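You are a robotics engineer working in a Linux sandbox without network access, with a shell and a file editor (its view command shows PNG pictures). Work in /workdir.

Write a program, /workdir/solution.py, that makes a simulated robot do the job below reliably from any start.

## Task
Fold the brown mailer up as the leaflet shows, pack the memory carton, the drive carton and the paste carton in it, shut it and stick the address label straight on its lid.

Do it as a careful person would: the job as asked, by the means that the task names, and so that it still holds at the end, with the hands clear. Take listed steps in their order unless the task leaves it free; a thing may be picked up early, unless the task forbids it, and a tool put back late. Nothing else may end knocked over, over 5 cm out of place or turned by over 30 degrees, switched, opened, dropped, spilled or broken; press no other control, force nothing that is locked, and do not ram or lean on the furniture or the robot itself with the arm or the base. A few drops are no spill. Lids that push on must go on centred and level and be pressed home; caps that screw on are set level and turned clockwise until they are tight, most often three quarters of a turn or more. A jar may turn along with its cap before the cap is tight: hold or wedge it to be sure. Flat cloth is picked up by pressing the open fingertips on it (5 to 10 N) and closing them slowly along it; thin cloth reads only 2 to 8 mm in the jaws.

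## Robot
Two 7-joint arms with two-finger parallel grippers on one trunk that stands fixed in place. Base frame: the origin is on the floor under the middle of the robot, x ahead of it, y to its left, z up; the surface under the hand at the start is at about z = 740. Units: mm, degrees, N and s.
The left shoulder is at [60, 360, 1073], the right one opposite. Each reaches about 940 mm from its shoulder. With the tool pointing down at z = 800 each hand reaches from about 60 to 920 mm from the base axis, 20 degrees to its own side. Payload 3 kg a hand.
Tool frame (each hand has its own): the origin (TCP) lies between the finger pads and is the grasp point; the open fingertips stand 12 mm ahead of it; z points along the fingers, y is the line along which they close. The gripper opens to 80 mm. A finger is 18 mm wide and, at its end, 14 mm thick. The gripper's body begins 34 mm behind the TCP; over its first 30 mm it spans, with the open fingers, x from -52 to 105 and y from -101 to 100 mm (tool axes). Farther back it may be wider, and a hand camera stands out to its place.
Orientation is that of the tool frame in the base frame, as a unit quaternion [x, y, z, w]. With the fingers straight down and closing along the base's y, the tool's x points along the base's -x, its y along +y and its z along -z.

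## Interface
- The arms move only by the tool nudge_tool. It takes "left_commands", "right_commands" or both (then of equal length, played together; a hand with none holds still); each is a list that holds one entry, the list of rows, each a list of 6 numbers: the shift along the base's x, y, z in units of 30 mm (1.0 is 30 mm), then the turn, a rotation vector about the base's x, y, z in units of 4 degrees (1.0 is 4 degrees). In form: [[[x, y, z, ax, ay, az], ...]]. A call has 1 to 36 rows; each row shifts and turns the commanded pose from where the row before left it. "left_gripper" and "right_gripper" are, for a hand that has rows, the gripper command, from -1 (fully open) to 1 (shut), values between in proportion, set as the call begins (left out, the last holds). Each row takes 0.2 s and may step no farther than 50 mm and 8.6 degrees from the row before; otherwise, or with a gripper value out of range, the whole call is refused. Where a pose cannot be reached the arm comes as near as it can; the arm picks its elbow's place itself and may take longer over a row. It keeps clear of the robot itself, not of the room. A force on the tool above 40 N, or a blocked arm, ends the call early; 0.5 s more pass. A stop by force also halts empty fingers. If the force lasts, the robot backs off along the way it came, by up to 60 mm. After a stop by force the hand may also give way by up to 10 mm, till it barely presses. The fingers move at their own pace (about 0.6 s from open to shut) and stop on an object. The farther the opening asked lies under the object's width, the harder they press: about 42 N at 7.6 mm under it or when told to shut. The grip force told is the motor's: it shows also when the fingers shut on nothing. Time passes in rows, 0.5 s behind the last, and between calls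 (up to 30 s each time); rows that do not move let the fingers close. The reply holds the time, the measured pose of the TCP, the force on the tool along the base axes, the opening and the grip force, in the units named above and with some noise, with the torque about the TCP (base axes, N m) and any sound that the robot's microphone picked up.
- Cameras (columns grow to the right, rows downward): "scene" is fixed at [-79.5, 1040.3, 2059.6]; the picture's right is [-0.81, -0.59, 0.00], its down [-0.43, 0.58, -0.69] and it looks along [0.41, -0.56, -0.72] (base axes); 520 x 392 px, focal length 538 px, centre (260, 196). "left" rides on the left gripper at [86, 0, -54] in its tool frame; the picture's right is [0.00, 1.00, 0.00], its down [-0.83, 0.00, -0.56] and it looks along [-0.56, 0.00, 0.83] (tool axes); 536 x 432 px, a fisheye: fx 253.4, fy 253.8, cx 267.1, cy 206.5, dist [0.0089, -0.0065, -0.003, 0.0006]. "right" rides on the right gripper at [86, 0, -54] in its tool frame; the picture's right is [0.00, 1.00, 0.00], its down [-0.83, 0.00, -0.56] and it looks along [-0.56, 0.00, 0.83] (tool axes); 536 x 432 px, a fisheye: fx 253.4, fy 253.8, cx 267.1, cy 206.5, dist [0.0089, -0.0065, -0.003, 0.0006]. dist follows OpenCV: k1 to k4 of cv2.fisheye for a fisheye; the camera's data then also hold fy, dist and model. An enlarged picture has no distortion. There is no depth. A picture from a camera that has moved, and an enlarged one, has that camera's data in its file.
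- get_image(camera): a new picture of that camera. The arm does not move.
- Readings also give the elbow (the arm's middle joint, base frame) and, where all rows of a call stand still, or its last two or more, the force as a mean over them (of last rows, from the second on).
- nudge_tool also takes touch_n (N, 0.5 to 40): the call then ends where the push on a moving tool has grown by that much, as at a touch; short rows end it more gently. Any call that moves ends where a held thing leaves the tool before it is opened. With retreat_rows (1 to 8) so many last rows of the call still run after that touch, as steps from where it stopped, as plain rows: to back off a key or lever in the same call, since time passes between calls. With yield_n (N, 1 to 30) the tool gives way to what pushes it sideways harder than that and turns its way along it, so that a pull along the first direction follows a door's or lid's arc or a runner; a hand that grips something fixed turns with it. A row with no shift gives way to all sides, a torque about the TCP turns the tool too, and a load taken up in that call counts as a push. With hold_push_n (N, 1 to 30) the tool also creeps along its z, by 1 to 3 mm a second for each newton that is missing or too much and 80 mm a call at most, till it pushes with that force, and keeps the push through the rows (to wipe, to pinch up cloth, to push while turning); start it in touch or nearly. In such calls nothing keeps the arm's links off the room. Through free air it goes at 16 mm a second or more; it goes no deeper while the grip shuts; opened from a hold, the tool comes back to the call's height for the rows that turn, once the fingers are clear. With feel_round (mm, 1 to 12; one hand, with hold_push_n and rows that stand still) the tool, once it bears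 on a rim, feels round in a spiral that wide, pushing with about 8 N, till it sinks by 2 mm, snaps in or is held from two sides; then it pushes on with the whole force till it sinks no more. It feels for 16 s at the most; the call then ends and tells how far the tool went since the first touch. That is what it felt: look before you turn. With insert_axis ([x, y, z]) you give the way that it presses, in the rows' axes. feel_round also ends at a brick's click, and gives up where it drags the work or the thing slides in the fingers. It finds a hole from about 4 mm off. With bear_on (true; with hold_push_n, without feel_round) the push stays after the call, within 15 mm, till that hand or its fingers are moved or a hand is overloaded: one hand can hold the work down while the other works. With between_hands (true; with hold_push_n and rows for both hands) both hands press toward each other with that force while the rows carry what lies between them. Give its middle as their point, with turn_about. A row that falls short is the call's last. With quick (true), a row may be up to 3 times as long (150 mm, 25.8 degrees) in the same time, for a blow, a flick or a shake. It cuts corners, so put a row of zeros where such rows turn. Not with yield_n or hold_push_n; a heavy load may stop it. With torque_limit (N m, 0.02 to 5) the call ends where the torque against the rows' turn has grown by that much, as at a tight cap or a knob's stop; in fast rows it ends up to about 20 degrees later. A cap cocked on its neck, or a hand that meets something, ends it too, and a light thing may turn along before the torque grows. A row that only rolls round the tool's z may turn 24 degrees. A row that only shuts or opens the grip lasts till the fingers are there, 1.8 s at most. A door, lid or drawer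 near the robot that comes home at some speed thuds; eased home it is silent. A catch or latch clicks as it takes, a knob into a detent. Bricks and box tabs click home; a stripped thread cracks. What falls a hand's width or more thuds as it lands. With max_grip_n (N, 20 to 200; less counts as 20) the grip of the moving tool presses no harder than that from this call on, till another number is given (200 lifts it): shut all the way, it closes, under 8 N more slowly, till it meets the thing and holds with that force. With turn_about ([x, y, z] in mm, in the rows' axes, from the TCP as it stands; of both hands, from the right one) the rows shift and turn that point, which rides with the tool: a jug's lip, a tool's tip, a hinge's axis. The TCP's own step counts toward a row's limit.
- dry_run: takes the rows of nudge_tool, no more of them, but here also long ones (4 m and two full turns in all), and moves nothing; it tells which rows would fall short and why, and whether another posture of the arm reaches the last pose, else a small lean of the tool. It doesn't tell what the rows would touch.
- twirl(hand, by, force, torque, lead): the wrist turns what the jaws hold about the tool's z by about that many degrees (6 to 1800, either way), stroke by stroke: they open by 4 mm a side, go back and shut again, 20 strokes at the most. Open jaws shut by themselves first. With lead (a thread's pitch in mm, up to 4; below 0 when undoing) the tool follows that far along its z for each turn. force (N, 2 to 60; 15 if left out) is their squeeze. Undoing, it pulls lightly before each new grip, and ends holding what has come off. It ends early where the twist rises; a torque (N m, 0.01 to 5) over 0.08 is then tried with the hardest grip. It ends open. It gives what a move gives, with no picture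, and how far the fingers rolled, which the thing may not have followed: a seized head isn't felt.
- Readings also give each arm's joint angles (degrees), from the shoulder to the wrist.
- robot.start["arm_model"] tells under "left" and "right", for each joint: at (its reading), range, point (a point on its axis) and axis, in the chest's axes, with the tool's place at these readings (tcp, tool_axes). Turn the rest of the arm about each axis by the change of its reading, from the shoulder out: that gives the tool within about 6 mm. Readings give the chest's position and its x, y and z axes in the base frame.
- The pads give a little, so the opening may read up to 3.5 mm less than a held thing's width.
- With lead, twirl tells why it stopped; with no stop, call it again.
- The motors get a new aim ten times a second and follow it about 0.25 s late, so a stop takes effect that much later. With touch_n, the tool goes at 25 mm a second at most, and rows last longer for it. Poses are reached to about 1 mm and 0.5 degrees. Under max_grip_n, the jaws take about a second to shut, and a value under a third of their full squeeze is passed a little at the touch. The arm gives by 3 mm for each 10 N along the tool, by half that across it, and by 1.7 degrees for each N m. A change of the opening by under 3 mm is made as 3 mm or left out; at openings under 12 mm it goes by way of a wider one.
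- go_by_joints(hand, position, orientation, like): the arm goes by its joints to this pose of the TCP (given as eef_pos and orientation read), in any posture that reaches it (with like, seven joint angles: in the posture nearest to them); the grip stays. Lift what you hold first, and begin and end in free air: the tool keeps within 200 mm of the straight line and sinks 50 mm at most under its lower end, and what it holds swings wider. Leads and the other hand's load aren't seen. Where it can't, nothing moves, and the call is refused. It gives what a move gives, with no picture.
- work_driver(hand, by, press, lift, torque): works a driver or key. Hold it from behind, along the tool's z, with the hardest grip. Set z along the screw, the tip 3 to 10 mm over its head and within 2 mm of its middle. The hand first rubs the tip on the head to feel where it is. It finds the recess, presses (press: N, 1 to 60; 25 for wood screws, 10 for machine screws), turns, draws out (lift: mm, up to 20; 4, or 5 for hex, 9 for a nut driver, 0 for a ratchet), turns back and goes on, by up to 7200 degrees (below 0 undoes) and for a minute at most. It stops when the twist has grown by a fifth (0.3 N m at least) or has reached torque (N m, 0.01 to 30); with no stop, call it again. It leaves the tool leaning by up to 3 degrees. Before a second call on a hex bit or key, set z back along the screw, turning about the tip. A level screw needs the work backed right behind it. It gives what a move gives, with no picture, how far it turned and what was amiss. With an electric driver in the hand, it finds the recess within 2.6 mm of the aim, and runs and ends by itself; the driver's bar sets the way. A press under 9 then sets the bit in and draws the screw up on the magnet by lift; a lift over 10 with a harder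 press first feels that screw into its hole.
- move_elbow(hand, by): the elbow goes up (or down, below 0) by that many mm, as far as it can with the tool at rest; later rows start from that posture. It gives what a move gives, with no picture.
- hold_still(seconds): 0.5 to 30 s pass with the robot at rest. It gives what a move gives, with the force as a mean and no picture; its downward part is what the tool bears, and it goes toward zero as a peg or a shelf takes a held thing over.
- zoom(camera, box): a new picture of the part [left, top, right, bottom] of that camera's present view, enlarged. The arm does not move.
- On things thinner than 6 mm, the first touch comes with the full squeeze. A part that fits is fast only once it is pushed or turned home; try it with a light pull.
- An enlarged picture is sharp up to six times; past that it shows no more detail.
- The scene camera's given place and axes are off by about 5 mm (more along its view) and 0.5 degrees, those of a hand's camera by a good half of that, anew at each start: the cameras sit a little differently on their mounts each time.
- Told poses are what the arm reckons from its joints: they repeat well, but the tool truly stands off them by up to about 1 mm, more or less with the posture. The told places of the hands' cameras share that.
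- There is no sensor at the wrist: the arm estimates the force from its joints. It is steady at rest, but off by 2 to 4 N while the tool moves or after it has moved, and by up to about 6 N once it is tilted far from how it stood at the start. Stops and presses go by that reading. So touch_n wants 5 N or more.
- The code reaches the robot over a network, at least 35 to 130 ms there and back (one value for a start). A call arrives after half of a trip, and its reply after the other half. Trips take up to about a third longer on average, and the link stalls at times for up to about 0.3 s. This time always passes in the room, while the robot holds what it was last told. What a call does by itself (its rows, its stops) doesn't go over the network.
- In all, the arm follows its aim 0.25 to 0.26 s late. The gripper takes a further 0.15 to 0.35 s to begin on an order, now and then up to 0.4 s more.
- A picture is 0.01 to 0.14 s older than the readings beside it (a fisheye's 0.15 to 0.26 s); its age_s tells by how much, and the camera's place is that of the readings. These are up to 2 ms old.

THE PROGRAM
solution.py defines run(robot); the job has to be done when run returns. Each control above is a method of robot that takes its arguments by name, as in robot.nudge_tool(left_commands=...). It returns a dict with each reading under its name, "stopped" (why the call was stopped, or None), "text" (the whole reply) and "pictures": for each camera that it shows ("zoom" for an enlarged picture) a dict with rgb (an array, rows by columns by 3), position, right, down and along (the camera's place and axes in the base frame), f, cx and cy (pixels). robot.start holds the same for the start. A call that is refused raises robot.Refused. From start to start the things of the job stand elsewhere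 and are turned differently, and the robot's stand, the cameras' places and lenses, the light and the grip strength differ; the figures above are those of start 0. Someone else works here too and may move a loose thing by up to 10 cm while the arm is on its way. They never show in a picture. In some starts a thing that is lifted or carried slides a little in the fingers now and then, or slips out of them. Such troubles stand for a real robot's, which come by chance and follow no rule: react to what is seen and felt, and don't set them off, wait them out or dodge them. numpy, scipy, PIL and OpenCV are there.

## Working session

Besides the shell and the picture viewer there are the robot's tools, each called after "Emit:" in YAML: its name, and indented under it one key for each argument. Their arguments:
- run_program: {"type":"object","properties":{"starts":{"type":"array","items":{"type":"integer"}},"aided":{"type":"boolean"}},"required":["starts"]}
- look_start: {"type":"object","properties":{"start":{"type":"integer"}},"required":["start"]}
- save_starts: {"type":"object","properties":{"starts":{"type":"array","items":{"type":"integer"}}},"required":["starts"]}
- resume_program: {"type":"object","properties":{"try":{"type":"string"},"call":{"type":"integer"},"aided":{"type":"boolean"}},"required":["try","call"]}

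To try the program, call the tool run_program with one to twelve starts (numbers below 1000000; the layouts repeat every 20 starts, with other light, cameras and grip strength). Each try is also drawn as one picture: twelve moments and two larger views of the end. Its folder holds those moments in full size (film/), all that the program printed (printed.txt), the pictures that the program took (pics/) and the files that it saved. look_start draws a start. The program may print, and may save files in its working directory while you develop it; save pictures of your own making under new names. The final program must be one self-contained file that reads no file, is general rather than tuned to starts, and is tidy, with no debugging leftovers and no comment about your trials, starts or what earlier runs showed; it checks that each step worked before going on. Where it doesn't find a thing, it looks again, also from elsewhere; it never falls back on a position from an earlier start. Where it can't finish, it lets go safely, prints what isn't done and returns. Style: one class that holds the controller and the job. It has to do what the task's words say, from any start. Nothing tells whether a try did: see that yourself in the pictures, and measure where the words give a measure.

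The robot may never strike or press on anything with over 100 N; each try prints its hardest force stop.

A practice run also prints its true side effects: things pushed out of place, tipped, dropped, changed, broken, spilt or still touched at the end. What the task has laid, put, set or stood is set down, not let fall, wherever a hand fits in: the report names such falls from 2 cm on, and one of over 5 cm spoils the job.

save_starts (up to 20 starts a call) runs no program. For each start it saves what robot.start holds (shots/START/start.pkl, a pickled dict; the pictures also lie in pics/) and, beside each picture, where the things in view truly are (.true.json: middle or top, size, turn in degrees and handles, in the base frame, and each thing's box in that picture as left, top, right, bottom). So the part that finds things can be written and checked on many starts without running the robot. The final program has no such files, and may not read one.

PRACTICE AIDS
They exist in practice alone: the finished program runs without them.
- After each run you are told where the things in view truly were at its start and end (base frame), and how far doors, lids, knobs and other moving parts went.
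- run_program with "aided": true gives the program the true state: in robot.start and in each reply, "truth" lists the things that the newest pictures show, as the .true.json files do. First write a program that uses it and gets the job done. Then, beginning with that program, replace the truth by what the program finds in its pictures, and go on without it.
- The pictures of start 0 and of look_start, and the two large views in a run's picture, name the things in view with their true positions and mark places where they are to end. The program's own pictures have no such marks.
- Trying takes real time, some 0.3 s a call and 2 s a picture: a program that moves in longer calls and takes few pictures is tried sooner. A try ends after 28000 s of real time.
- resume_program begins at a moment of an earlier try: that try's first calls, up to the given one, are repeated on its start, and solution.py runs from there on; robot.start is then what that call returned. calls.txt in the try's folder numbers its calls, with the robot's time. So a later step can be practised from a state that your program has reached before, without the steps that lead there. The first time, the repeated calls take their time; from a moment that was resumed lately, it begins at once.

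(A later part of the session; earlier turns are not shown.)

```bash
cd /workdir && cat dev/lib.py && cat dev/mk.sh
```

```text
import numpy as np, json, pickle
from PIL import Image
from scipy.spatial.transform import Rotation as Rot, Slerp
np.set_printoptions(precision=1, suppress=True, linewidth=200)
L,Rr='left','right'
def V(*a): return np.array(a,float)
def unit(v): v=np.asarray(v,float); return v/np.linalg.norm(v)
def rot(axis,deg): return Rot.from_rotvec(unit(axis)*np.radians(deg)).as_matrix()
X,Y,Z=np.eye(3)
DOWN=np.array([[-1,0,0],[0,1,0],[0,0,-1.]])
def frame(z,x):
    z=unit(z); x=unit(np.asarray(x,float)-z*np.dot(x,z)); return np.column_stack([x,np.cross(z,x),z])
class Dev:
    def __init__(s,robot):
        s.robot=robot; s.r=robot.start; s.T={}; s.n=0; s.moved=(L,Rr)
        s.upd(robot.start)
        s.cmd={h:s.pose(h) for h in (L,Rr)}
    def upd(s,r):
        if 'left_eef_pos' in r: s.r=r
        t=r.get('truth')
        if t:
            for x in (t['things'] if isinstance(t,dict) else t): s.T[x['name'].replace('brown mailer ','')]=x
            s.last=[x['name'].replace('brown mailer ','') for x in (t['things'] if isinstance(t,dict) else t)]
        return r
    def pose(s,h): return np.array(s.r[h+'_eef_pos'],float), Rot.from_quat(s.r[h+'_orientation']).as_matrix()
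    def F(s,h): return np.array(s.r[h+'_contact_force'])
    def ang(s):
        ab=lambda n:''.join(w[0] for w in n.split()).upper()
        m=s.T['brown mailer']
        return ' '.join(f"{ab(n)}={s.T[n]['now']:.0f}" for n in sorted(s.last) if 'now' in s.T[n] and abs(s.T[n]['now'])>1.6)+f" | M {[int(c) for c in m['centre']]} {m['yaw']:.0f} t{m['tilt']}"
    def log(s,tag=''):
        f=lambda a,n=1:','.join(f'{x:.{n}f}' for x in a)
        print(f"[{s.n}] {tag} t{s.r['time']:.0f}", *[f"{h[0]}({f(s.loc(h))}) F({f(s.M.T@s.F(h),0)}) w{s.r[h+'_grip_width']:.0f} j{f(s.r[h+'_joint angles'][4:6],0)}" for h in s.moved], s.ang() if s.T else '', (s.r['stopped'] or '')[:70], s.extra()[-110:])
    def path(s,left=None,right=None,step=25,turn=6,grip=None,tag='',**kw):
        """lists of (p,R) waypoints, equal length for both hands"""
        W={h:w for h,w in ((L,left),(Rr,right)) if w is not None}
        n=len(next(iter(W.values()))); s.moved=tuple(W)
        rows={h:[] for h in W}; cur={h:s.cmd[h] for h in W}
        for i in range(n):
            d={h:(W[h][i][0]-cur[h][0],Rot.from_matrix(W[h][i][1]@cur[h][1].T).as_rotvec(degrees=True)) for h in W}
            k=max(1,*[int(np.ceil(max(np.linalg.norm(a)/step,np.linalg.norm(b)/turn)-1e-6)) for a,b in d.values()])
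            for h in W:
                rows[h]+=[list(d[h][0]/k/30)+list(d[h][1]/k/4)]*k; cur[h]=W[h][i]
        N=len(next(iter(rows.values())))
        for i in range(0,N,36):
            a={h+'_commands':[rows[h][i:i+36]] for h in W}
            for h,g in (grip or {}).items(): a[h+'_gripper']=float(np.clip(1-g/40,-1,1))
            s.upd(s.robot.nudge_tool(**a,**kw)); s.n+=1
            if s.r['stopped']:
                if tag=='': print('  STOP',s.n,s.r['stopped'][:40])
                break
        for h in W:
            p,R=s.pose(h); err=np.linalg.norm(p-cur[h][0]); short=s.extra(); f=np.linalg.norm(s.F(h))
            ea=Rot.from_matrix(R@cur[h][1].T).magnitude()*57.3
            lost=f<5 and (err>2.5 or ea>2)
            s.cmd[h]=(p,R) if s.r['stopped'] or short or lost else cur[h]
            if not s.r['stopped'] and (short or lost): print('  !!',s.n,h,'err',round(err,1),round(ea,1),short[-90:])
            if short and 'would meet' in short or 'at its end' in short: s.log('short'); raise SystemExit
        if tag: s.log(tag)
        return s.r
    def go(s,left=None,right=None,**kw):
        return s.path([left] if left is not None else None,[right] if right is not None else None,**kw)
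    def pic(s,cam,name=None,box=None):
        r=s.robot.zoom(camera=cam,box=[float(b) for b in box]) if box is not None else s.robot.get_image(camera=cam)
        s.n+=1; s.upd(r); p=next(iter(r['pictures'].values()))
        if name:
            Image.fromarray(np.asarray(p['rgb']).astype(np.uint8)).save(name+'.png'); pickle.dump(p,open(name+'.pkl','wb'))
        return p
    def scene_zoom(s,P,half,name):
        if not hasattr(s,'scene'): s.scene=s.robot.start.get('pictures',{}).get('scene') or s.pic('scene')
        c=s.scene
        d=np.array(P)-c['position']; z=d@c['along']; u=c['cx']+c['f']*(d@c['right'])/z; v=c['cy']+c['f']*(d@c['down'])/z; w=c['f']*half/z
        return s.pic('scene',name,[max(0,u-w),max(0,v-w*.75),min(520,u+w),min(392,v+w*.75)])
    def mailer(s):
        m=s.T['brown mailer']; s.O=V(m['centre'][0],m['centre'][1],740); s.M=rot(Z,m['yaw']+90)
    def dry(s,h,W):
        cur=s.cmd[h]; rows=[]
        for p,R in W:
            rows.append(list((p-cur[0])/30)+list(Rot.from_matrix(R@cur[1].T).as_rotvec(degrees=True)/4)); cur=(p,R)
        return s.robot.dry_run(**{h+'_commands':[rows]})
    def flat(s):
        N={'brown mailer':(0,0),'lid':(179.5,0),'tuck flap':(265,0),'left inner wall':(0,206.7),'right inner wall':(0,-206.7),'left outer wall':(0,132),'right outer wall':(0,-132),'back wall':(90.5,0),'left wall top':(0,169.7),'right wall top':(0,-169.7)}
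        k=[n for n in N if n in s.T]; a=np.array([complex(*N[n]) for n in k]); b=np.array([complex(*s.T[n]['centre'][:2]) for n in k])
        r=np.sum((b-b.mean())*np.conj(a-a.mean())); r/=abs(r); o=b.mean()-r*a.mean()
        s.O=V(o.real,o.imag,740); s.M=rot(Z,np.degrees(np.angle(r))); print('flat',s.O,np.degrees(np.angle(r)))
    def wait(s,t): s.upd(s.robot.hold_still(seconds=t)); s.n+=1
    def P(s,u,v,z): return s.O+s.M@V(u,v,z)
    def tool(s,xdir,tilt=0,zdir=None):
        """tool pointing down, camera side toward xdir (mailer frame); tilt leans the hand toward the camera side"""
        x=s.M@V(*xdir); x=unit(x); z=-Z*np.cos(np.radians(tilt))-x*np.sin(np.radians(tilt))
        return frame(z,x)
    def shift(s,h,d,**kw):
        p,R=s.cmd[h]; return s.go(**{h:(p+np.asarray(d,float),R)},**kw)
    def loc(s,h): return s.M.T@(s.pose(h)[0]-s.O)
    def extra(s):
        keep=[l for l in s.r['text'].split('\n') if not any(l.startswith(k) for k in ('time','left_','right_','chest','left joints','right joints'))]
        return ' / '.join(k for k in keep if not k.startswith(("stopped","stops so far")))[:400]
    def bear(s,h,n=15):
        s.upd(s.robot.nudge_tool(**{h+'_commands':[[[0]*6]*5]},hold_push_n=n,bear_on=True)); s.n+=1; s.cmd[h]=s.pose(h); s.moved=(h,); s.log('bear')
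    def feel(s,h,d,force,step=1.5,far=20):
        d=unit(d); f0=s.F(h)
        for i in range(int(far/step)):
            s.shift(h,d*step)
            if -(s.F(h)-f0)@d>force: return True
        return False

    def p(s,h,W,**kw): return s.path(**{h:W},**kw)
def r2(a,x,y):
    t=np.radians(a); return V(x*np.cos(t)-y*np.sin(t),x*np.sin(t)+y*np.cos(t))
HAND={1:L,-1:Rr}
TH=1.35
def fw_pose(d,sd,a,r=57,v=65,lean=15):
    """hand on side sd gripping the front wall standing at angle a"""
    E=r2(a,r,0); return d.P(-56.5-E[0],sd*v,TH+E[1]), rot(d.M@Y,a-90)@d.tool((0,sd,0),lean)
def chain_edge(a,rel,depth):
    I=V(98,TH)+r2(a,68.3,0)+r2(a+rel/2,6.8,0); ab=a+rel
    return I+(r2(ab,67.4,-TH)-V(0,depth) if ab<90 else r2(ab,67.4-depth,-TH))
def jaw(d,sd,g,v,z,lean,u=0):
    """body along v; (v,z) is the outer finger's pad edge"""
    c=V(v,z)+r2(90-lean,12,g/2); return d.P(u,sd*c[0],c[1]),rot(d.M@X,-sd*lean)@d.tool((-1,0,0))
def iw_pt(a,b,rho):
    return V(98,TH)+r2(a,68.3,0)+r2(a+(b-a)*.75,6.8,0)+r2(b,rho,-TH)
def hold_iw(d,sd,a,b,rho):
    c=V(98,TH)+r2(a,68.3,0)+r2(a+(b-a)*.75,6.8,0)+r2(b,rho,0)
    return d.P(0,sd*c[0],c[1]),rot(d.M@X,-sd*(90-b))@d.tool((-1,0,0))
#!/bin/bash
cd /workdir/dev; cat lib.py steps.py $1 > ../solution.py
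```

```bash
cd /workdir && cat dev/steps.py
```

```text
def pin(d,h,u,v,lean=0,sd=1,over=7):
    R=d.tool((0,sd,0) if sd else (1,0,0),lean); low=2.7+9*np.sin(np.radians(lean))
    return lambda z:(d.P(u,v,low+(z if z else -over))-12*R[:,2],R)
def planar(d,h):
    p,R=d.pose(h); return (p+12*R[:,2])*V(1,1,0),np.degrees(np.arctan2(R[1,1],R[0,1]))
def attach(d,h): d.att=(h,*planar(d,h),d.O.copy(),d.M.copy())
def follow(d):
    h,p0,y0,O,M=d.att; p,y=planar(d,h); Q=rot(Z,y-y0); d.O=p+Q@(O-p0); d.M=Q@M
def where(d): return f"est {d.O[0]:.1f} {d.O[1]:.1f} {np.degrees(np.arctan2(d.M[1,0],d.M[0,0]))-90:.1f}"
def push(d,h,axis,force,W,tag=''):
    """rows through the poses W, keeping a push along axis"""
    rows=[]; cur=W[0]
    for p,R in W[1:]:
        rows.append(list((p-cur[0])/30)+list(Rot.from_matrix(R@cur[1].T).as_rotvec(degrees=True)/4)); cur=(p,R)
    d.upd(d.robot.nudge_tool(**{h+'_commands':[rows]},hold_push_n=force,insert_axis=[float(x) for x in axis])); d.n+=1; d.moved=(h,)
    f=-d.F(h)@axis; d.cmd[h]=(d.pose(h)[0]+axis*max(f,0)*.35,W[-1][1])
    if tag or d.r['stopped']: d.log(tag)
    return f
def hold_wing(d,a,w,phi=0,rho=47,cam=-1,sd=-1,bend=0):
    e0=V(np.cos(np.radians(a)),0,np.sin(np.radians(a))); a=a+bend; e1=V(np.cos(np.radians(a)),0,np.sin(np.radians(a))); n=V(-e1[2],0,e1[0])
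    wd=np.cos(np.radians(w))*sd*Y+np.sin(np.radians(w))*n
    p=V(56.5,sd*87.5,TH)+68*e0+66*e1+rho*wd; c,s=np.cos(np.radians(phi)),np.sin(np.radians(phi))
    return d.P(*p),d.M@frame(-(c*wd+s*e1),cam*(c*e1-s*wd))
def flap(d,hinge,out,r,xdir,lean=0,drift=0):
    """poses of a shut hand whose tip edge lies o under the free edge of a flap standing at angle a"""
    out=V(*out,0); side=abs(out@V(*xdir))>.5; slope=0 if side else 15
    def pose(a,o=0,gap=0,up=0):
        R=d.tool(xdir,np.interp(a,[50,100],[0,lean])); E=r2(a,r,-TH)-r2(max(a,90+slope),o,0)
        p=V(*hinge,TH+E[1]+up)+out*(E[0]+gap+(8 if side else 12.5))+Y*(drift if o else 0)
        return d.P(*p)-12*R[:,2],R
    pose.r=r; pose.out=out
    return pose
def edge_axis(d,pose,a): return -d.M@pose.out*np.cos(np.radians(a))-Z*np.sin(np.radians(a))
def edge_start(d,h,pose,force=9):
    axis=lambda a:edge_axis(d,pose,a)
    d.p(h,[pose(0,0,-14,6)],step=30); d.p(h,[pose(0,0,-14)],step=3)
    dz=pose.dz=d.pose(h)[0][2]-pose(0,0,0,2.7)[0][2]
    d.p(h,[pose(0,0,-14,6),pose(0,0,6,6)],step=10)
    for attempt in range(3):
        if not pinned(d): repin(d)
        up=dz+.65; f=0
        low=pose(0,0,6,up); d.p(h,[pose(0,0,6,up+2),low,low],step=8)
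        e=d.pose(h)[0][2]-low[0][2]
        if abs(e)>.8: d.shift(h,-Z*e*.5)
        f1=push(d,h,axis(0),force,[low]*7); e3=d.pose(h)[0][2]-low[0][2]; follow(d)
        print(f'dz{dz:.1f} e{e:.1f},{e3:.1f} F{f1:.0f} r{(pose(0)[0]-d.pose(h)[0])@axis(0):.1f}')
        if not d.r['stopped']: f=push(d,h,axis(20),force,[pose(a) for a in (0,1.5,4,7,10,14,18,22,26,30,34,38,42,42,42)],'lift'); follow(d)
        z=d.loc(h)[2]-8; p,R=d.pose(h); d.p(h,[(p-axis(0)*7+3*Z,d.cmd[h][1]),pose(0,0,0,z*.8+4),pose(0,0,7,z*.4+4)],step=25); d.cmd[h]=d.pose(h)[0],d.cmd[h][1]; follow(d)
        if f>3.5: break
    else: raise SystemExit
def edge_fold(d,h,pose,top,dwell=0,press=0):
    axis=lambda a:edge_axis(d,pose,a)
    low=pose(0,.01,5,pose.dz+2.5); d.p(h,[low],step=20)
    f=push(d,h,axis(0),8,[low]*8)
    f=push(d,h,axis(10),8,[pose(a,10) for a in (9,12,16,21,27,33,39,45,51,57)],'lift2'); follow(d)
    d.p(h,[pose(a,11) for a in list(range(70,top,8))+[top]],step=13,tag=None if press else 'arc')
    if press: push(d,h,axis(60),press,[d.cmd[h]]*16,'press')
    if dwell: d.wait(dwell)
    d.p(h,[pose(a,11) for a in np.linspace(top,top*.5,4)[1:]]+[pose(top*.5,1,12,15)],step=28,tag='free'); follow(d)
def hop(d,h,pose,z=100,grip=None,down=25):
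    p,R=d.cmd[h]; top=740+12+z; up=lambda q:V(q[0],q[1],max(q[2],top))
    if p[2]<top-1: d.p(h,[(up(p),R)],step=45)
    d.p(h,[(up(pose[0]),pose[1])],step=48,turn=8.5,grip=None if grip is None else {h:grip})
    if pose[0][2]<top-1: d.p(h,[pose],step=down)
def edge_lift(d,h,pose,top,force=9,dwell=0,z=100):
    if not pinned(d): repin(d)
    hop(d,h,pose(0,0,-14,z),z,0); edge_start(d,h,pose,force); edge_fold(d,h,pose,top,dwell)
def pinned(d): return d.r[d.att[0]+'_grip_width']<20 or d.F(d.att[0])[2]>15
def repin(d,force=25):
    h=d.att[0]
    for _ in range(2):
        c=d.cmd[h][0] if _ else d.pose(h)[0]; c=c+(d.F(h)-force*Z)*V(.4,.4,.36); R=d.cmd[h][1]
        if not _: d.cmd[h]=d.pose(h); R=d.pose(h)[1]
        d.p(h,[(c,R)],step=4,tag='repin' if _ else None); d.cmd[h]=(c,R)
def set_pin(d,h,A,force=25):
    d.p(h,[A(4)],step=30); d.p(h,[A(0)],step=4); d.cmd[h]=A(0); c=A(0)[0]+(d.F(h)-force*Z)*V(.4,.4,.36); d.p(h,[(c,A(0)[1])],step=3,tag='pin'); d.cmd[h]=(c,A(0)[1]); attach(d,h)
def back_ear(d,sd): return flap(d,(86,sd*95.2),(0,sd),53.3,(0,sd,0),8)
def wing_flap(d,sd): return flap(d,(191,sd*87),(0,sd),60,(0,sd,0),8)
def front_flap(d,sd): return flap(d,(-56.5,sd*22),(-1,0),69,(0,sd,0),10,sd*58)
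def inner_flap(d,sd): return flap(d,(0,sd*169.7),(0,sd),70.8,(-1,0,0))
def front_ear(d,sd):
    W=HAND[sd]; RW=d.tool((-1,0,0))
    def front(e,z=42):
        c=r2(e,38,-TH)
        return d.P(-60+c[1]+np.interp(e,[75,105],[-9,9]),sd*(95+c[0]+18),z+12),RW
    hop(d,W,front(-32),100,0,down=30)
    d.p(W,[front(e) for e in range(-10,135,12)],step=20,tag='ear130')
    d.wait(3.5)
    d.p(W,[front(110),front(90),front(65),front(55),front(55,100)],step=30,tag='rest')
def away(d,h,sd): hop(d,h,(d.P(30,sd*270,160),d.tool((0,sd,0))),110)
def put_pin(d,h,A,z=100):
    d.cmd[h]=(d.pose(h)[0],d.cmd[h][1]); hop(d,h,A(z),z,80); set_pin(d,h,A)
def unpin(d,z=100):
    h=d.att[0]; follow(d); d.shift(h,Z*(z+d.pose(h)[0][2]-d.cmd[h][0][2]),step=35)
def raise_front(d,sd):
    W,H=HAND[sd],HAND[-sd]; A=pin(d,H,60,-sd*38,20,-sd,over=8); fw=front_flap(d,sd)
    d.go(**{H:A(70),W:fw(0,0,-14,90)},grip={H:80,W:0},step=48,turn=8.5)
    set_pin(d,H,A); edge_start(d,W,fw,10)
    unpin(d,10); set_pin(d,H,pin(d,H,120,-sd*42,18,-sd,over=9))
    edge_fold(d,W,fw,134,3,26)
def grab_front(d,sd,a=87):
    H=HAND[sd]
    hop(d,H,fw_pose(d,sd,a,125),110,44)
    d.p(H,[fw_pose(d,sd,a)],step=25)
    d.p(H,[fw_pose(d,sd,a)],grip={H:0},tag='front'); attach(d,H)
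def release(d,h,g=44,back=65):
    d.p(h,[d.cmd[h]]*2,grip={h:g}); d.shift(h,-d.cmd[h][1][:,2]*back,step=35)
def move_blank(d,sd,O,heading):
    H=HAND[sd]; O0,M0=d.O.copy(),d.M.copy(); turn=(heading-np.degrees(np.arctan2(M0[1,0],M0[0,0]))+180)%360-180; W=[]
    p,R=d.cmd[H]
    for t in np.linspace(0,1,8)[1:]:
        Q=rot(Z,turn*t); W.append((O0+(O-O0)*t+Q@(p-O0)+Z*(1 if t<1 else 0),Q@R))
    d.p(H,W,step=12,turn=4,tag='moved'); follow(d); print(where(d))
def lift_back(d):
    W=Rr
    unpin(d); put_pin(d,L,pin(d,L,0,200,5,over=11))
    hop(d,W,hold_wing(d,0,62,0,95),100,44)
    d.p(W,[hold_wing(d,0,62)],step=20)
    d.p(W,[hold_wing(d,0,62)],grip={W:0},tag='grasp')
    wf=lambda a:np.interp(a,[0,80],[62,0])
    d.p(W,[hold_wing(d,a,wf(a),bend=min(5,a/2)) for a in (5,10,15,20,28,36,44,52,60,68,76,84,91)],step=25,turn=8.5,tag='carry')
    d.wait(3)
def regrip_lid(d):
    W=Rr
    d.p(W,[hold_wing(d,a,np.interp(a,[44,85],[25,0]),bend=2) for a in (84,76,68,60,52,44)],step=28,turn=8.5,tag='down')
    d.p(W,[d.cmd[W]]*3,grip={W:76},tag='rest')
    d.p(W,[hold_lid(d,-1,42,2,15,124,76),hold_lid(d,-1,42,2,34,104,88),hold_lid(d,-1,42,2)],step=20,turn=8,tag='at corner')
    d.p(W,[d.cmd[W]]*2,grip={W:0},tag='corner')
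    if d.r['right_grip_width']<1.5: raise SystemExit
    d.p(W,[hold_lid(d,-1,a,np.interp(a,[42,60],[2,10])) for a in (48,56,64,72,80,88)],step=25,turn=8.5,tag='up')
    push(d,W,-Z,6,[d.cmd[W]]*8,'seated')
    unpin(d,40); attach(d,W); d.pic('scene'); d.log('unpinned')
def hold_lid(d,sd,a,bend,phi=36,v=74,r=93,back=0):
    e0=V(np.cos(np.radians(a)),0,np.sin(np.radians(a))); a=a+bend; e1=V(np.cos(np.radians(a)),0,np.sin(np.radians(a))); wd=sd*Y
    c,s=np.cos(np.radians(phi)),np.sin(np.radians(phi)); z=-(c*wd+s*e1)
    return d.P(*(V(56.5,sd*v,TH)+68*e0+r*e1-z*(back+12))),d.M@frame(z,s*wd-c*e1)
def roll(d,sd):
    W=HAND[sd]; tip=rot(Y,-8); J=lambda g,v,z,lean:fwd(jaw(d,sd,g,v,z,lean,-6)); G=lambda a,b,rho=52:fwd(hold_iw(d,sd,a,b,rho))
    fwd=lambda q:(q[0],q[1]@rot(Y,-8))
    iw=inner_flap(d,sd); hop(d,W,iw(0,0,-14,30),30,0); edge_start(d,W,iw,9); edge_fold(d,W,iw,108,1)
    d.p(W,[J(45,230,90,22)],grip={W:45},step=30); d.p(W,[J(45,205,24,22),G(2,68)],step=15,tag='insert')
    d.p(W,[G(2,68)]*2,grip={W:20}); d.p(W,[G(2,68)]*2,grip={W:0},tag='grasp')
    d.p(W,[G(a,b) for a,b in ((12,74),(24,80),(35,86),(50,95),(60,99),(70,103),(80,107),(91,110))],step=12,tag='carry')
    d.wait(3.5)
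    d.p(W,[G(75,100),G(60,88),G(52,82)],step=15)
    d.p(W,[G(52,82)]*3,grip={W:58})
    d.p(W,[G(52,82,100)],step=25,tag='rest')
    d.p(W,[J(58,240,120,35),J(58,215,50,45)],step=30)
    d.p(W,[J(58,150,38,45)],step=12,tag='s1')
    d.p(W,[J(58,124,44,42),J(58,112,49,30),J(58,104,52,20)],step=10,tag='s3')
    d.p(W,[J(40,103,48,10),J(40,101,38,3)],grip={W:40},step=8,tag='s5')
    d.p(W,[J(24,101,35,0)],grip={W:24},step=8,tag='s6')
    d.p(W,[J(10,99.6,34,0)]*4,grip={W:0},tag='pinch')
    d.p(W,[d.cmd[W]]*3,grip={W:50}); d.shift(W,V(0,0,70),tag='up')
```

```bash
cd /workdir && cat dev/e26.py; echo ------; cat dev/e28.py; echo ------; cat dev/e12.py; echo -----; sed -n 1,200p dev/steps_x.py | head -150
```

```text
def run(robot):
    d=Dev(robot); d.flat()
    raise_front(d,-1)
    unpin(d); grab_front(d,-1,86); move_blank(d,-1,V(480,75,740),0)
    front_ear(d,1); release(d,Rr); away(d,Rr,-1)
    grab_front(d,1,86); front_ear(d,-1); release(d,L); away(d,L,1)
    put_pin(d,Rr,pin(d,Rr,100,-58,10,-1,over=10))
    edge_lift(d,L,back_ear(d,1),132,dwell=3.5)
    unpin(d); away(d,Rr,-1)
    put_pin(d,L,pin(d,L,135,58,10,1,over=10))
    edge_lift(d,Rr,back_ear(d,-1),132,dwell=3.5)
    edge_lift(d,Rr,wing_flap(d,-1),105,dwell=2)
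    lift_back(d)
    roll(d,1)
    d.scene_zoom(d.P(0,0,60),200,'a'); d.log('look')
------
def run(robot):
    d=Dev(robot); d.O=V(481.5,68.5,740); d.M=rot(Z,0.5); attach(d,Rr); sd=1; W=L
    fwd=lambda q:(q[0],q[1]@rot(Y,-8)); J=lambda g,v,z,lean:fwd(jaw(d,sd,g,v,z,lean,-6))
    def fing(): print('    finger',d.r['left_finger_force'],d.r['left_grip_width'])
    d.p(W,[J(58,240,120,35),J(58,215,50,45)],step=30)
    d.p(W,[J(58,150,38,45)],step=12)
    d.p(W,[J(58,124,44,42),J(58,112,49,30),J(58,104,52,20),J(58,102,52,8),J(58,101,48,0)],step=10)
    d.p(W,[J(40,101,38,0)],grip={W:40},step=4)
    d.p(W,[J(24,100.5,36,0)],grip={W:24},step=3,tag='g24')
    d.p(W,[J(7.5,100,35,0)],grip={W:7.5},step=3,tag='g7.5'); fing()
    push(d,W,-Z,15,[d.cmd[W]]*10,'palm15'); fing()
    push(d,W,-Z,28,[d.cmd[W]]*10,'palm28'); fing()
    if d.T['left wall top']['now']<70:
        d.shift(W,Z*9,step=3,tag='ease')
        release(d,Rr,50,70); d.log('let go'); 
        F=lambda u:(d.P(u-14,-62,62),d.tool((0,-1,0),15))
        hop(d,Rr,F(-85),120,0); d.p(Rr,[F(-60)],step=5,tag='pushFW'); d.p(Rr,[F(-57)],step=3,tag='pushFW')
        push(d,W,-Z,15,[d.cmd[W]]*12,'palm15'); fing()
        push(d,W,-Z,28,[d.cmd[W]]*10,'palm28'); fing()
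    d.p(W,[d.cmd[W]]*3,grip={W:0},tag='pinch')
    d.shift(W,Z*8,grip={W:40},step=3); d.shift(W,V(0,0,70),tag='up'); d.pic(W,'b1'); d.log()
------
def hold_iw(d,sd,a,b,rho):
    c=V(98,TH)+r2(a,68.3,0)+r2(a+(b-a)*.75,6.8,0)+r2(b,rho,0)
    return d.P(0,sd*c[0],c[1]),rot(d.M@X,-sd*(90-b))@d.tool((-1,0,0))
def run(robot):
    d=Dev(robot); d.mailer(); sd=1; W,H=HAND[sd],HAND[-sd]
    J=lambda *a:jaw(d,sd,*a); G=lambda a,b:hold_iw(d,sd,a,b,52)
    d.p(W,[G(2,68)]*3,grip={W:20},step=10,tag='fork')
    d.p(W,[G(2,68)]*3,grip={W:0},step=10,tag='grasp')
    for A in (((12,74),(24,80),(35,86)),((50,95),(60,99),(70,103)),((80,107),(91,110))):
        d.p(W,[G(a,b) for a,b in A],step=12,tag=f'carry{A[-1]}')
    d.upd(robot.hold_still(seconds=4))
    d.scene_zoom(d.P(-20,70,50),110,'a0')
    d.p(W,[G(75,100),G(60,88),G(52,82)],step=15,tag='back')
    d.p(W,[G(52,82)]*3,grip={W:58},tag='open')
    d.p(W,[hold_iw(d,sd,52,82,100)],step=25,tag='rest')
    d.p(W,[J(58,240,120,35),J(58,215,50,45)],step=30)
    d.p(W,[J(58,150,38,45)],step=12,tag='s1')
    d.p(W,[J(58,124,44,42),J(58,112,49,30)],step=10,tag='s2')
    d.p(W,[J(58,104,52,20)],step=10,tag='s3')
    d.scene_zoom(d.P(-20,70,50),110,'a1')
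    d.p(W,[J(40,103,48,10)],grip={W:40},step=8,tag='s4')
    d.p(W,[J(40,101,38,3)],step=8,tag='s5')
    d.p(W,[J(24,101,35,0)],grip={W:24},step=8,tag='s6')
    d.pic(W,'a2')
    d.p(W,[J(10,99.6,34,0)]*4,grip={W:0},tag='pinch')
    d.pic(W,'a3')
    d.p(W,[d.cmd[W]]*4,grip={W:50},tag='open')
    d.p(H,[d.cmd[H]]*4,grip={H:50},tag='openH')
    d.shift(W,V(0,0,90),tag='up')
    d.pic(W,'a4'); d.scene_zoom(d.P(-20,70,50),110,'a5')
-----
def pin(d,h,u,v,lean=0,sd=1,over=7):
    R=d.tool((0,sd,0),lean); low=2.7+9*np.sin(np.radians(lean))
    return lambda z:(d.P(u,v,low+(z if z else -over))-12*R[:,2],R)
def planar(d,h):
    p,R=d.pose(h); return (p+12*R[:,2])*V(1,1,0),np.degrees(np.arctan2(R[1,1],R[0,1]))
def attach(d,h): d.att=(h,*planar(d,h),d.O.copy(),d.M.copy())
def follow(d):
    h,p0,y0,O,M=d.att; p,y=planar(d,h); Q=rot(Z,y-y0); d.O=p+Q@(O-p0); d.M=Q@M
def where(d): return f"est {d.O[0]:.1f} {d.O[1]:.1f} {np.degrees(np.arctan2(d.M[1,0],d.M[0,0]))-90:.1f}"
def push(d,h,axis,force,rises,tag=''):
    d.upd(d.robot.nudge_tool(**{h+'_commands':[[[0,0,z/30,0,0,0] for z in rises]]},hold_push_n=force,insert_axis=[float(x) for x in axis])); d.n+=1; d.moved=(h,)
    d.cmd[h]=(d.pose(h)[0]+axis*force*.35,d.cmd[h][1])
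    if tag: d.log(tag)
    return -d.F(h)@axis
def edge_lift(d,h,pose,inward,r,top,force=9):
    """pose(a,r,up): the finger at the edge of a flap standing at angle a"""
    d.p(h,[pose(0,r+7,6),pose(0,r+7,-.5)],step=14)
    push(d,h,d.M@inward,force,[0,0,0,.3,.3,.3,0],'edge')
    f=push(d,h,d.M@inward,force,[0,1,1.5,2,2.5,3,3,3,3],'lift'); follow(d)
    if f<3.5: raise SystemExit
    a0=np.degrees(np.arcsin(19/r)); r0=r-(d.pose(h)[0]-pose(a0,r)[0])@(d.M@inward)/np.cos(np.radians(a0)); print('r0',round(r0,1),where(d))
    d.p(h,[pose(a,np.interp(a,[a0,50,70,100],[r0-3.5,r-5,r-4,r-4])) for a in range(25,top+1,5)],step=8,tag='arc')
def set_pin(d,h,A):
    d.p(h,[A(4)],step=30); d.p(h,[A(0)],step=4,tag='pin'); attach(d,h)
def raise_wing(d):
    H,W=L,Rr; RW=d.tool((0,-1,0)); B=pin(d,H,180,45,10,over=8)
    def wing(a,r,up=0):
        E=r2(a,r,-TH); return d.P(191,-87-E[0]-9,TH+E[1]+12+up),RW
    d.go(**{H:B(70),W:wing(0,67,70)},grip={W:0,H:66},step=48,turn=8.5)
    set_pin(d,H,B)
    edge_lift(d,W,wing,Y,60,105)
    d.wait(2)
    d.p(W,[wing(105,75),wing(70,100)],step=25,tag='free'); follow(d)
    C=pin(d,H,0,200,5,over=9)
    d.p(H,[B(20),(d.P(100,150,90),C(0)[1]),C(40)],step=40,turn=8.5,grip={H:80}); set_pin(d,H,C)
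def raise_front(d):
    W=Rr; RW=d.tool((0,-1,0))
    def fw(a,r,up=0):
        E=r2(a,r,-TH); return d.P(-56.5-E[0]-14,60,TH+E[1]+12+up),RW
    d.p(W,[(d.P(-150,-100,130),RW),fw(0,76,60)],grip={W:0},step=45,turn=8.5)
    edge_lift(d,W,fw,X,69,100,12); follow(d)
    d.p(W,[fw(a,60) for a in (108,116,124,130,135)],step=10,tag='over')
    d.wait(4)
    d.p(W,[fw(a,60) for a in (120,100,80,65)]+[fw(70,100)],step=25,tag='rest'); follow(d); print(where(d))
def lift_back(d):
    W=Rr
    d.p(W,[hold_wing(d,0,62,0,95)],grip={W:44},step=40,turn=8.5)
    d.p(W,[hold_wing(d,0,62)],step=20,tag='in')
    d.p(W,[hold_wing(d,0,62)],grip={W:0},tag='grasp')
    wf=lambda a:np.interp(a,[0,100],[62,0])
    for A in ((5,10,15,20),(28,36,44,52,60),(68,76,84,92,100),(108,116,124,130,135)):
        d.p(W,[hold_wing(d,a,wf(a),bend=min(8,a/2)) for a in A],step=25,turn=8.5,tag=f'c{A[-1]}')
    d.wait(4)
    d.scene_zoom(d.P(0,0,60),260,'c0')
    d.p(W,[hold_wing(d,a,0) for a in range(126,77,-8)],step=25,turn=8.5,tag='back')
    d.p(W,[hold_wing(d,78,0)],grip={W:30})
    d.p(W,[hold_wing(d,78,0,0,100)],step=25,tag='off')
    d.p(W,[(d.P(20,-230,190),d.tool((0,-1,0),0))],step=40,turn=8.5)
def grab_front(d,sd):
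    H=HAND[sd]
    d.p(H,[fw_pose(d,sd,80,115)],grip={H:44},step=45,turn=8.5)
    d.p(H,[fw_pose(d,sd,80)],step=25)
    d.p(H,[fw_pose(d,sd,80)],grip={H:0})
    d.p(H,[fw_pose(d,sd,a) for a in (85,90)],tag='upright')
def ears(d,sd):
    W=HAND[sd]; RW=d.tool((-1,0,0))
    def front(e,z=45,rho=30):
        t=np.radians(e); o=TH+9*abs(np.cos(t))+15*abs(np.sin(t))
        return d.P(-56.5+rho*np.sin(t)-o*np.cos(t),sd*(95+rho*np.cos(t)+o*np.sin(t)),z+12),RW
    def back(e,out=0,up=0):
        t=np.radians(e); yaw=min(max(e,0),90); k=np.radians(e-yaw)
        o=TH+16*abs(np.cos(k))+9*abs(np.sin(k)); rho=np.interp(e,[40,90],[40,30])+out
        u0=np.interp(e,[-20,0,20,60,90,130],[70,66,58,58,66,72])
        R=d.tool((-np.sin(np.radians(yaw)),sd*np.cos(np.radians(yaw)),0),np.interp(e,[25,80],[28,0]))
        tip=d.P(u0-rho*np.sin(t)+o*np.cos(t),sd*(95+rho*np.cos(t)+o*np.sin(t)),np.interp(e,[40,90],[34,42])+up)
        return tip-12*R[:,2],R
    d.p(W,[back(-15,55,50),back(-15,30),back(-15)],grip={W:0},step=40,turn=8.5,tag='behind')
    for A in ((0,10,20,30),(40,50,60),(70,80,90),(100,110,120,132)):
        d.p(W,[back(e) for e in A],step=15,turn=8.5,tag=f'b{A[-1]}')
    d.wait(4)
    d.p(W,[back(110),back(90),(d.P(25,sd*135,54),RW),(d.P(10,sd*150,112),RW)],step=30,tag='rest')
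    d.p(W,[front(-20,100),front(-20)],step=35)
    d.p(W,[front(e) for e in range(0,131,13)],step=20,tag='ear130')
    d.wait(4)
    d.p(W,[front(110),front(90),front(60),front(50),front(50,100)],step=30,tag='rest')
def hold_wing(d,a,w,phi=0,rho=47,cam=-1,sd=-1,bend=0):
    e0=V(np.cos(np.radians(a)),0,np.sin(np.radians(a))); a=a+bend; e1=V(np.cos(np.radians(a)),0,np.sin(np.radians(a))); n=V(-e1[2],0,e1[0])
    wd=np.cos(np.radians(w))*sd*Y+np.sin(np.radians(w))*n
    p=V(56.5,sd*87.5,TH)+68*e0+66*e1+rho*wd; c,s=np.cos(np.radians(phi)),np.sin(np.radians(phi))
    return d.P(*p),d.M@frame(-(c*wd+s*e1),cam*(c*e1-s*wd))
def lift_inner(d,sd):
    W=HAND[sd]; RW=d.tool((-1,0,0))
    def iw(a,r,up=0):
        E=V(169.7,TH)+r2(a,r,-TH); return d.P(0,sd*(E[0]+14),E[1]+12+up),RW
    d.p(W,[iw(0,78,100),iw(0,78,30)],grip={W:0},step=45,turn=8.5)
    edge_lift(d,W,iw,-sd*Y,70.8,110)
    d.wait(1)
    d.p(W,[iw(110,85),iw(60,100)],step=25,tag='free')
def from_grip(d,sd):
    attach(d,HAND[sd])
```

```bash
cd /workdir && ls; ls start0 start0/pics; ls runs | tail -15; ls dev; ls runs/058_start11 runs/058_start11/*/ | head -50
```

```text
dev
pics
runs
shots
solution.py
start0
start0:
pics

start0/pics:
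000_left.json
000_left.png
000_right.json
000_right.png
000_scene.json
000_scene.png
044_start14
045_start14
046_start11
047_start14
048_start14
049_start14
050_start11
051_start11
052_start11
053_start11
054_start11
055_start11
056_start11
057_start11
058_start11
blank_ortho.png
e1.py
e10.py
e11.py
e12.py
e13.py
e14.py
e15.py
e16.py
e17.py
e18.py
e19.py
e2.py
e20.py
e21.py
e22.py
e23.py
e24.py
e25.py
e26.py
e27.py
e28.py
e3.py
e4.py
e5.py
e6.py
e7.py
e8.py
e9.py
geo.py
layouts.py
lib.py
maps.py
mk.sh
mont.py
show.sh
steps.py
steps_old.py
steps_x.py
vis.py
runs/058_start11:
b1.pkl
b1.png
calls.txt
film
film.png
pics
printed.txt
solution.py

runs/058_start11/film/:
00_260s.png
01_260s.png
02_274s.png
03_274s.png
04_274s.png
05_274s.png
06_289s.png
07_289s.png
08_289s.png
09_289s.png
10_295s.png
11_295s.png

runs/058_start11/pics/:
212_left.json
212_left.png
```

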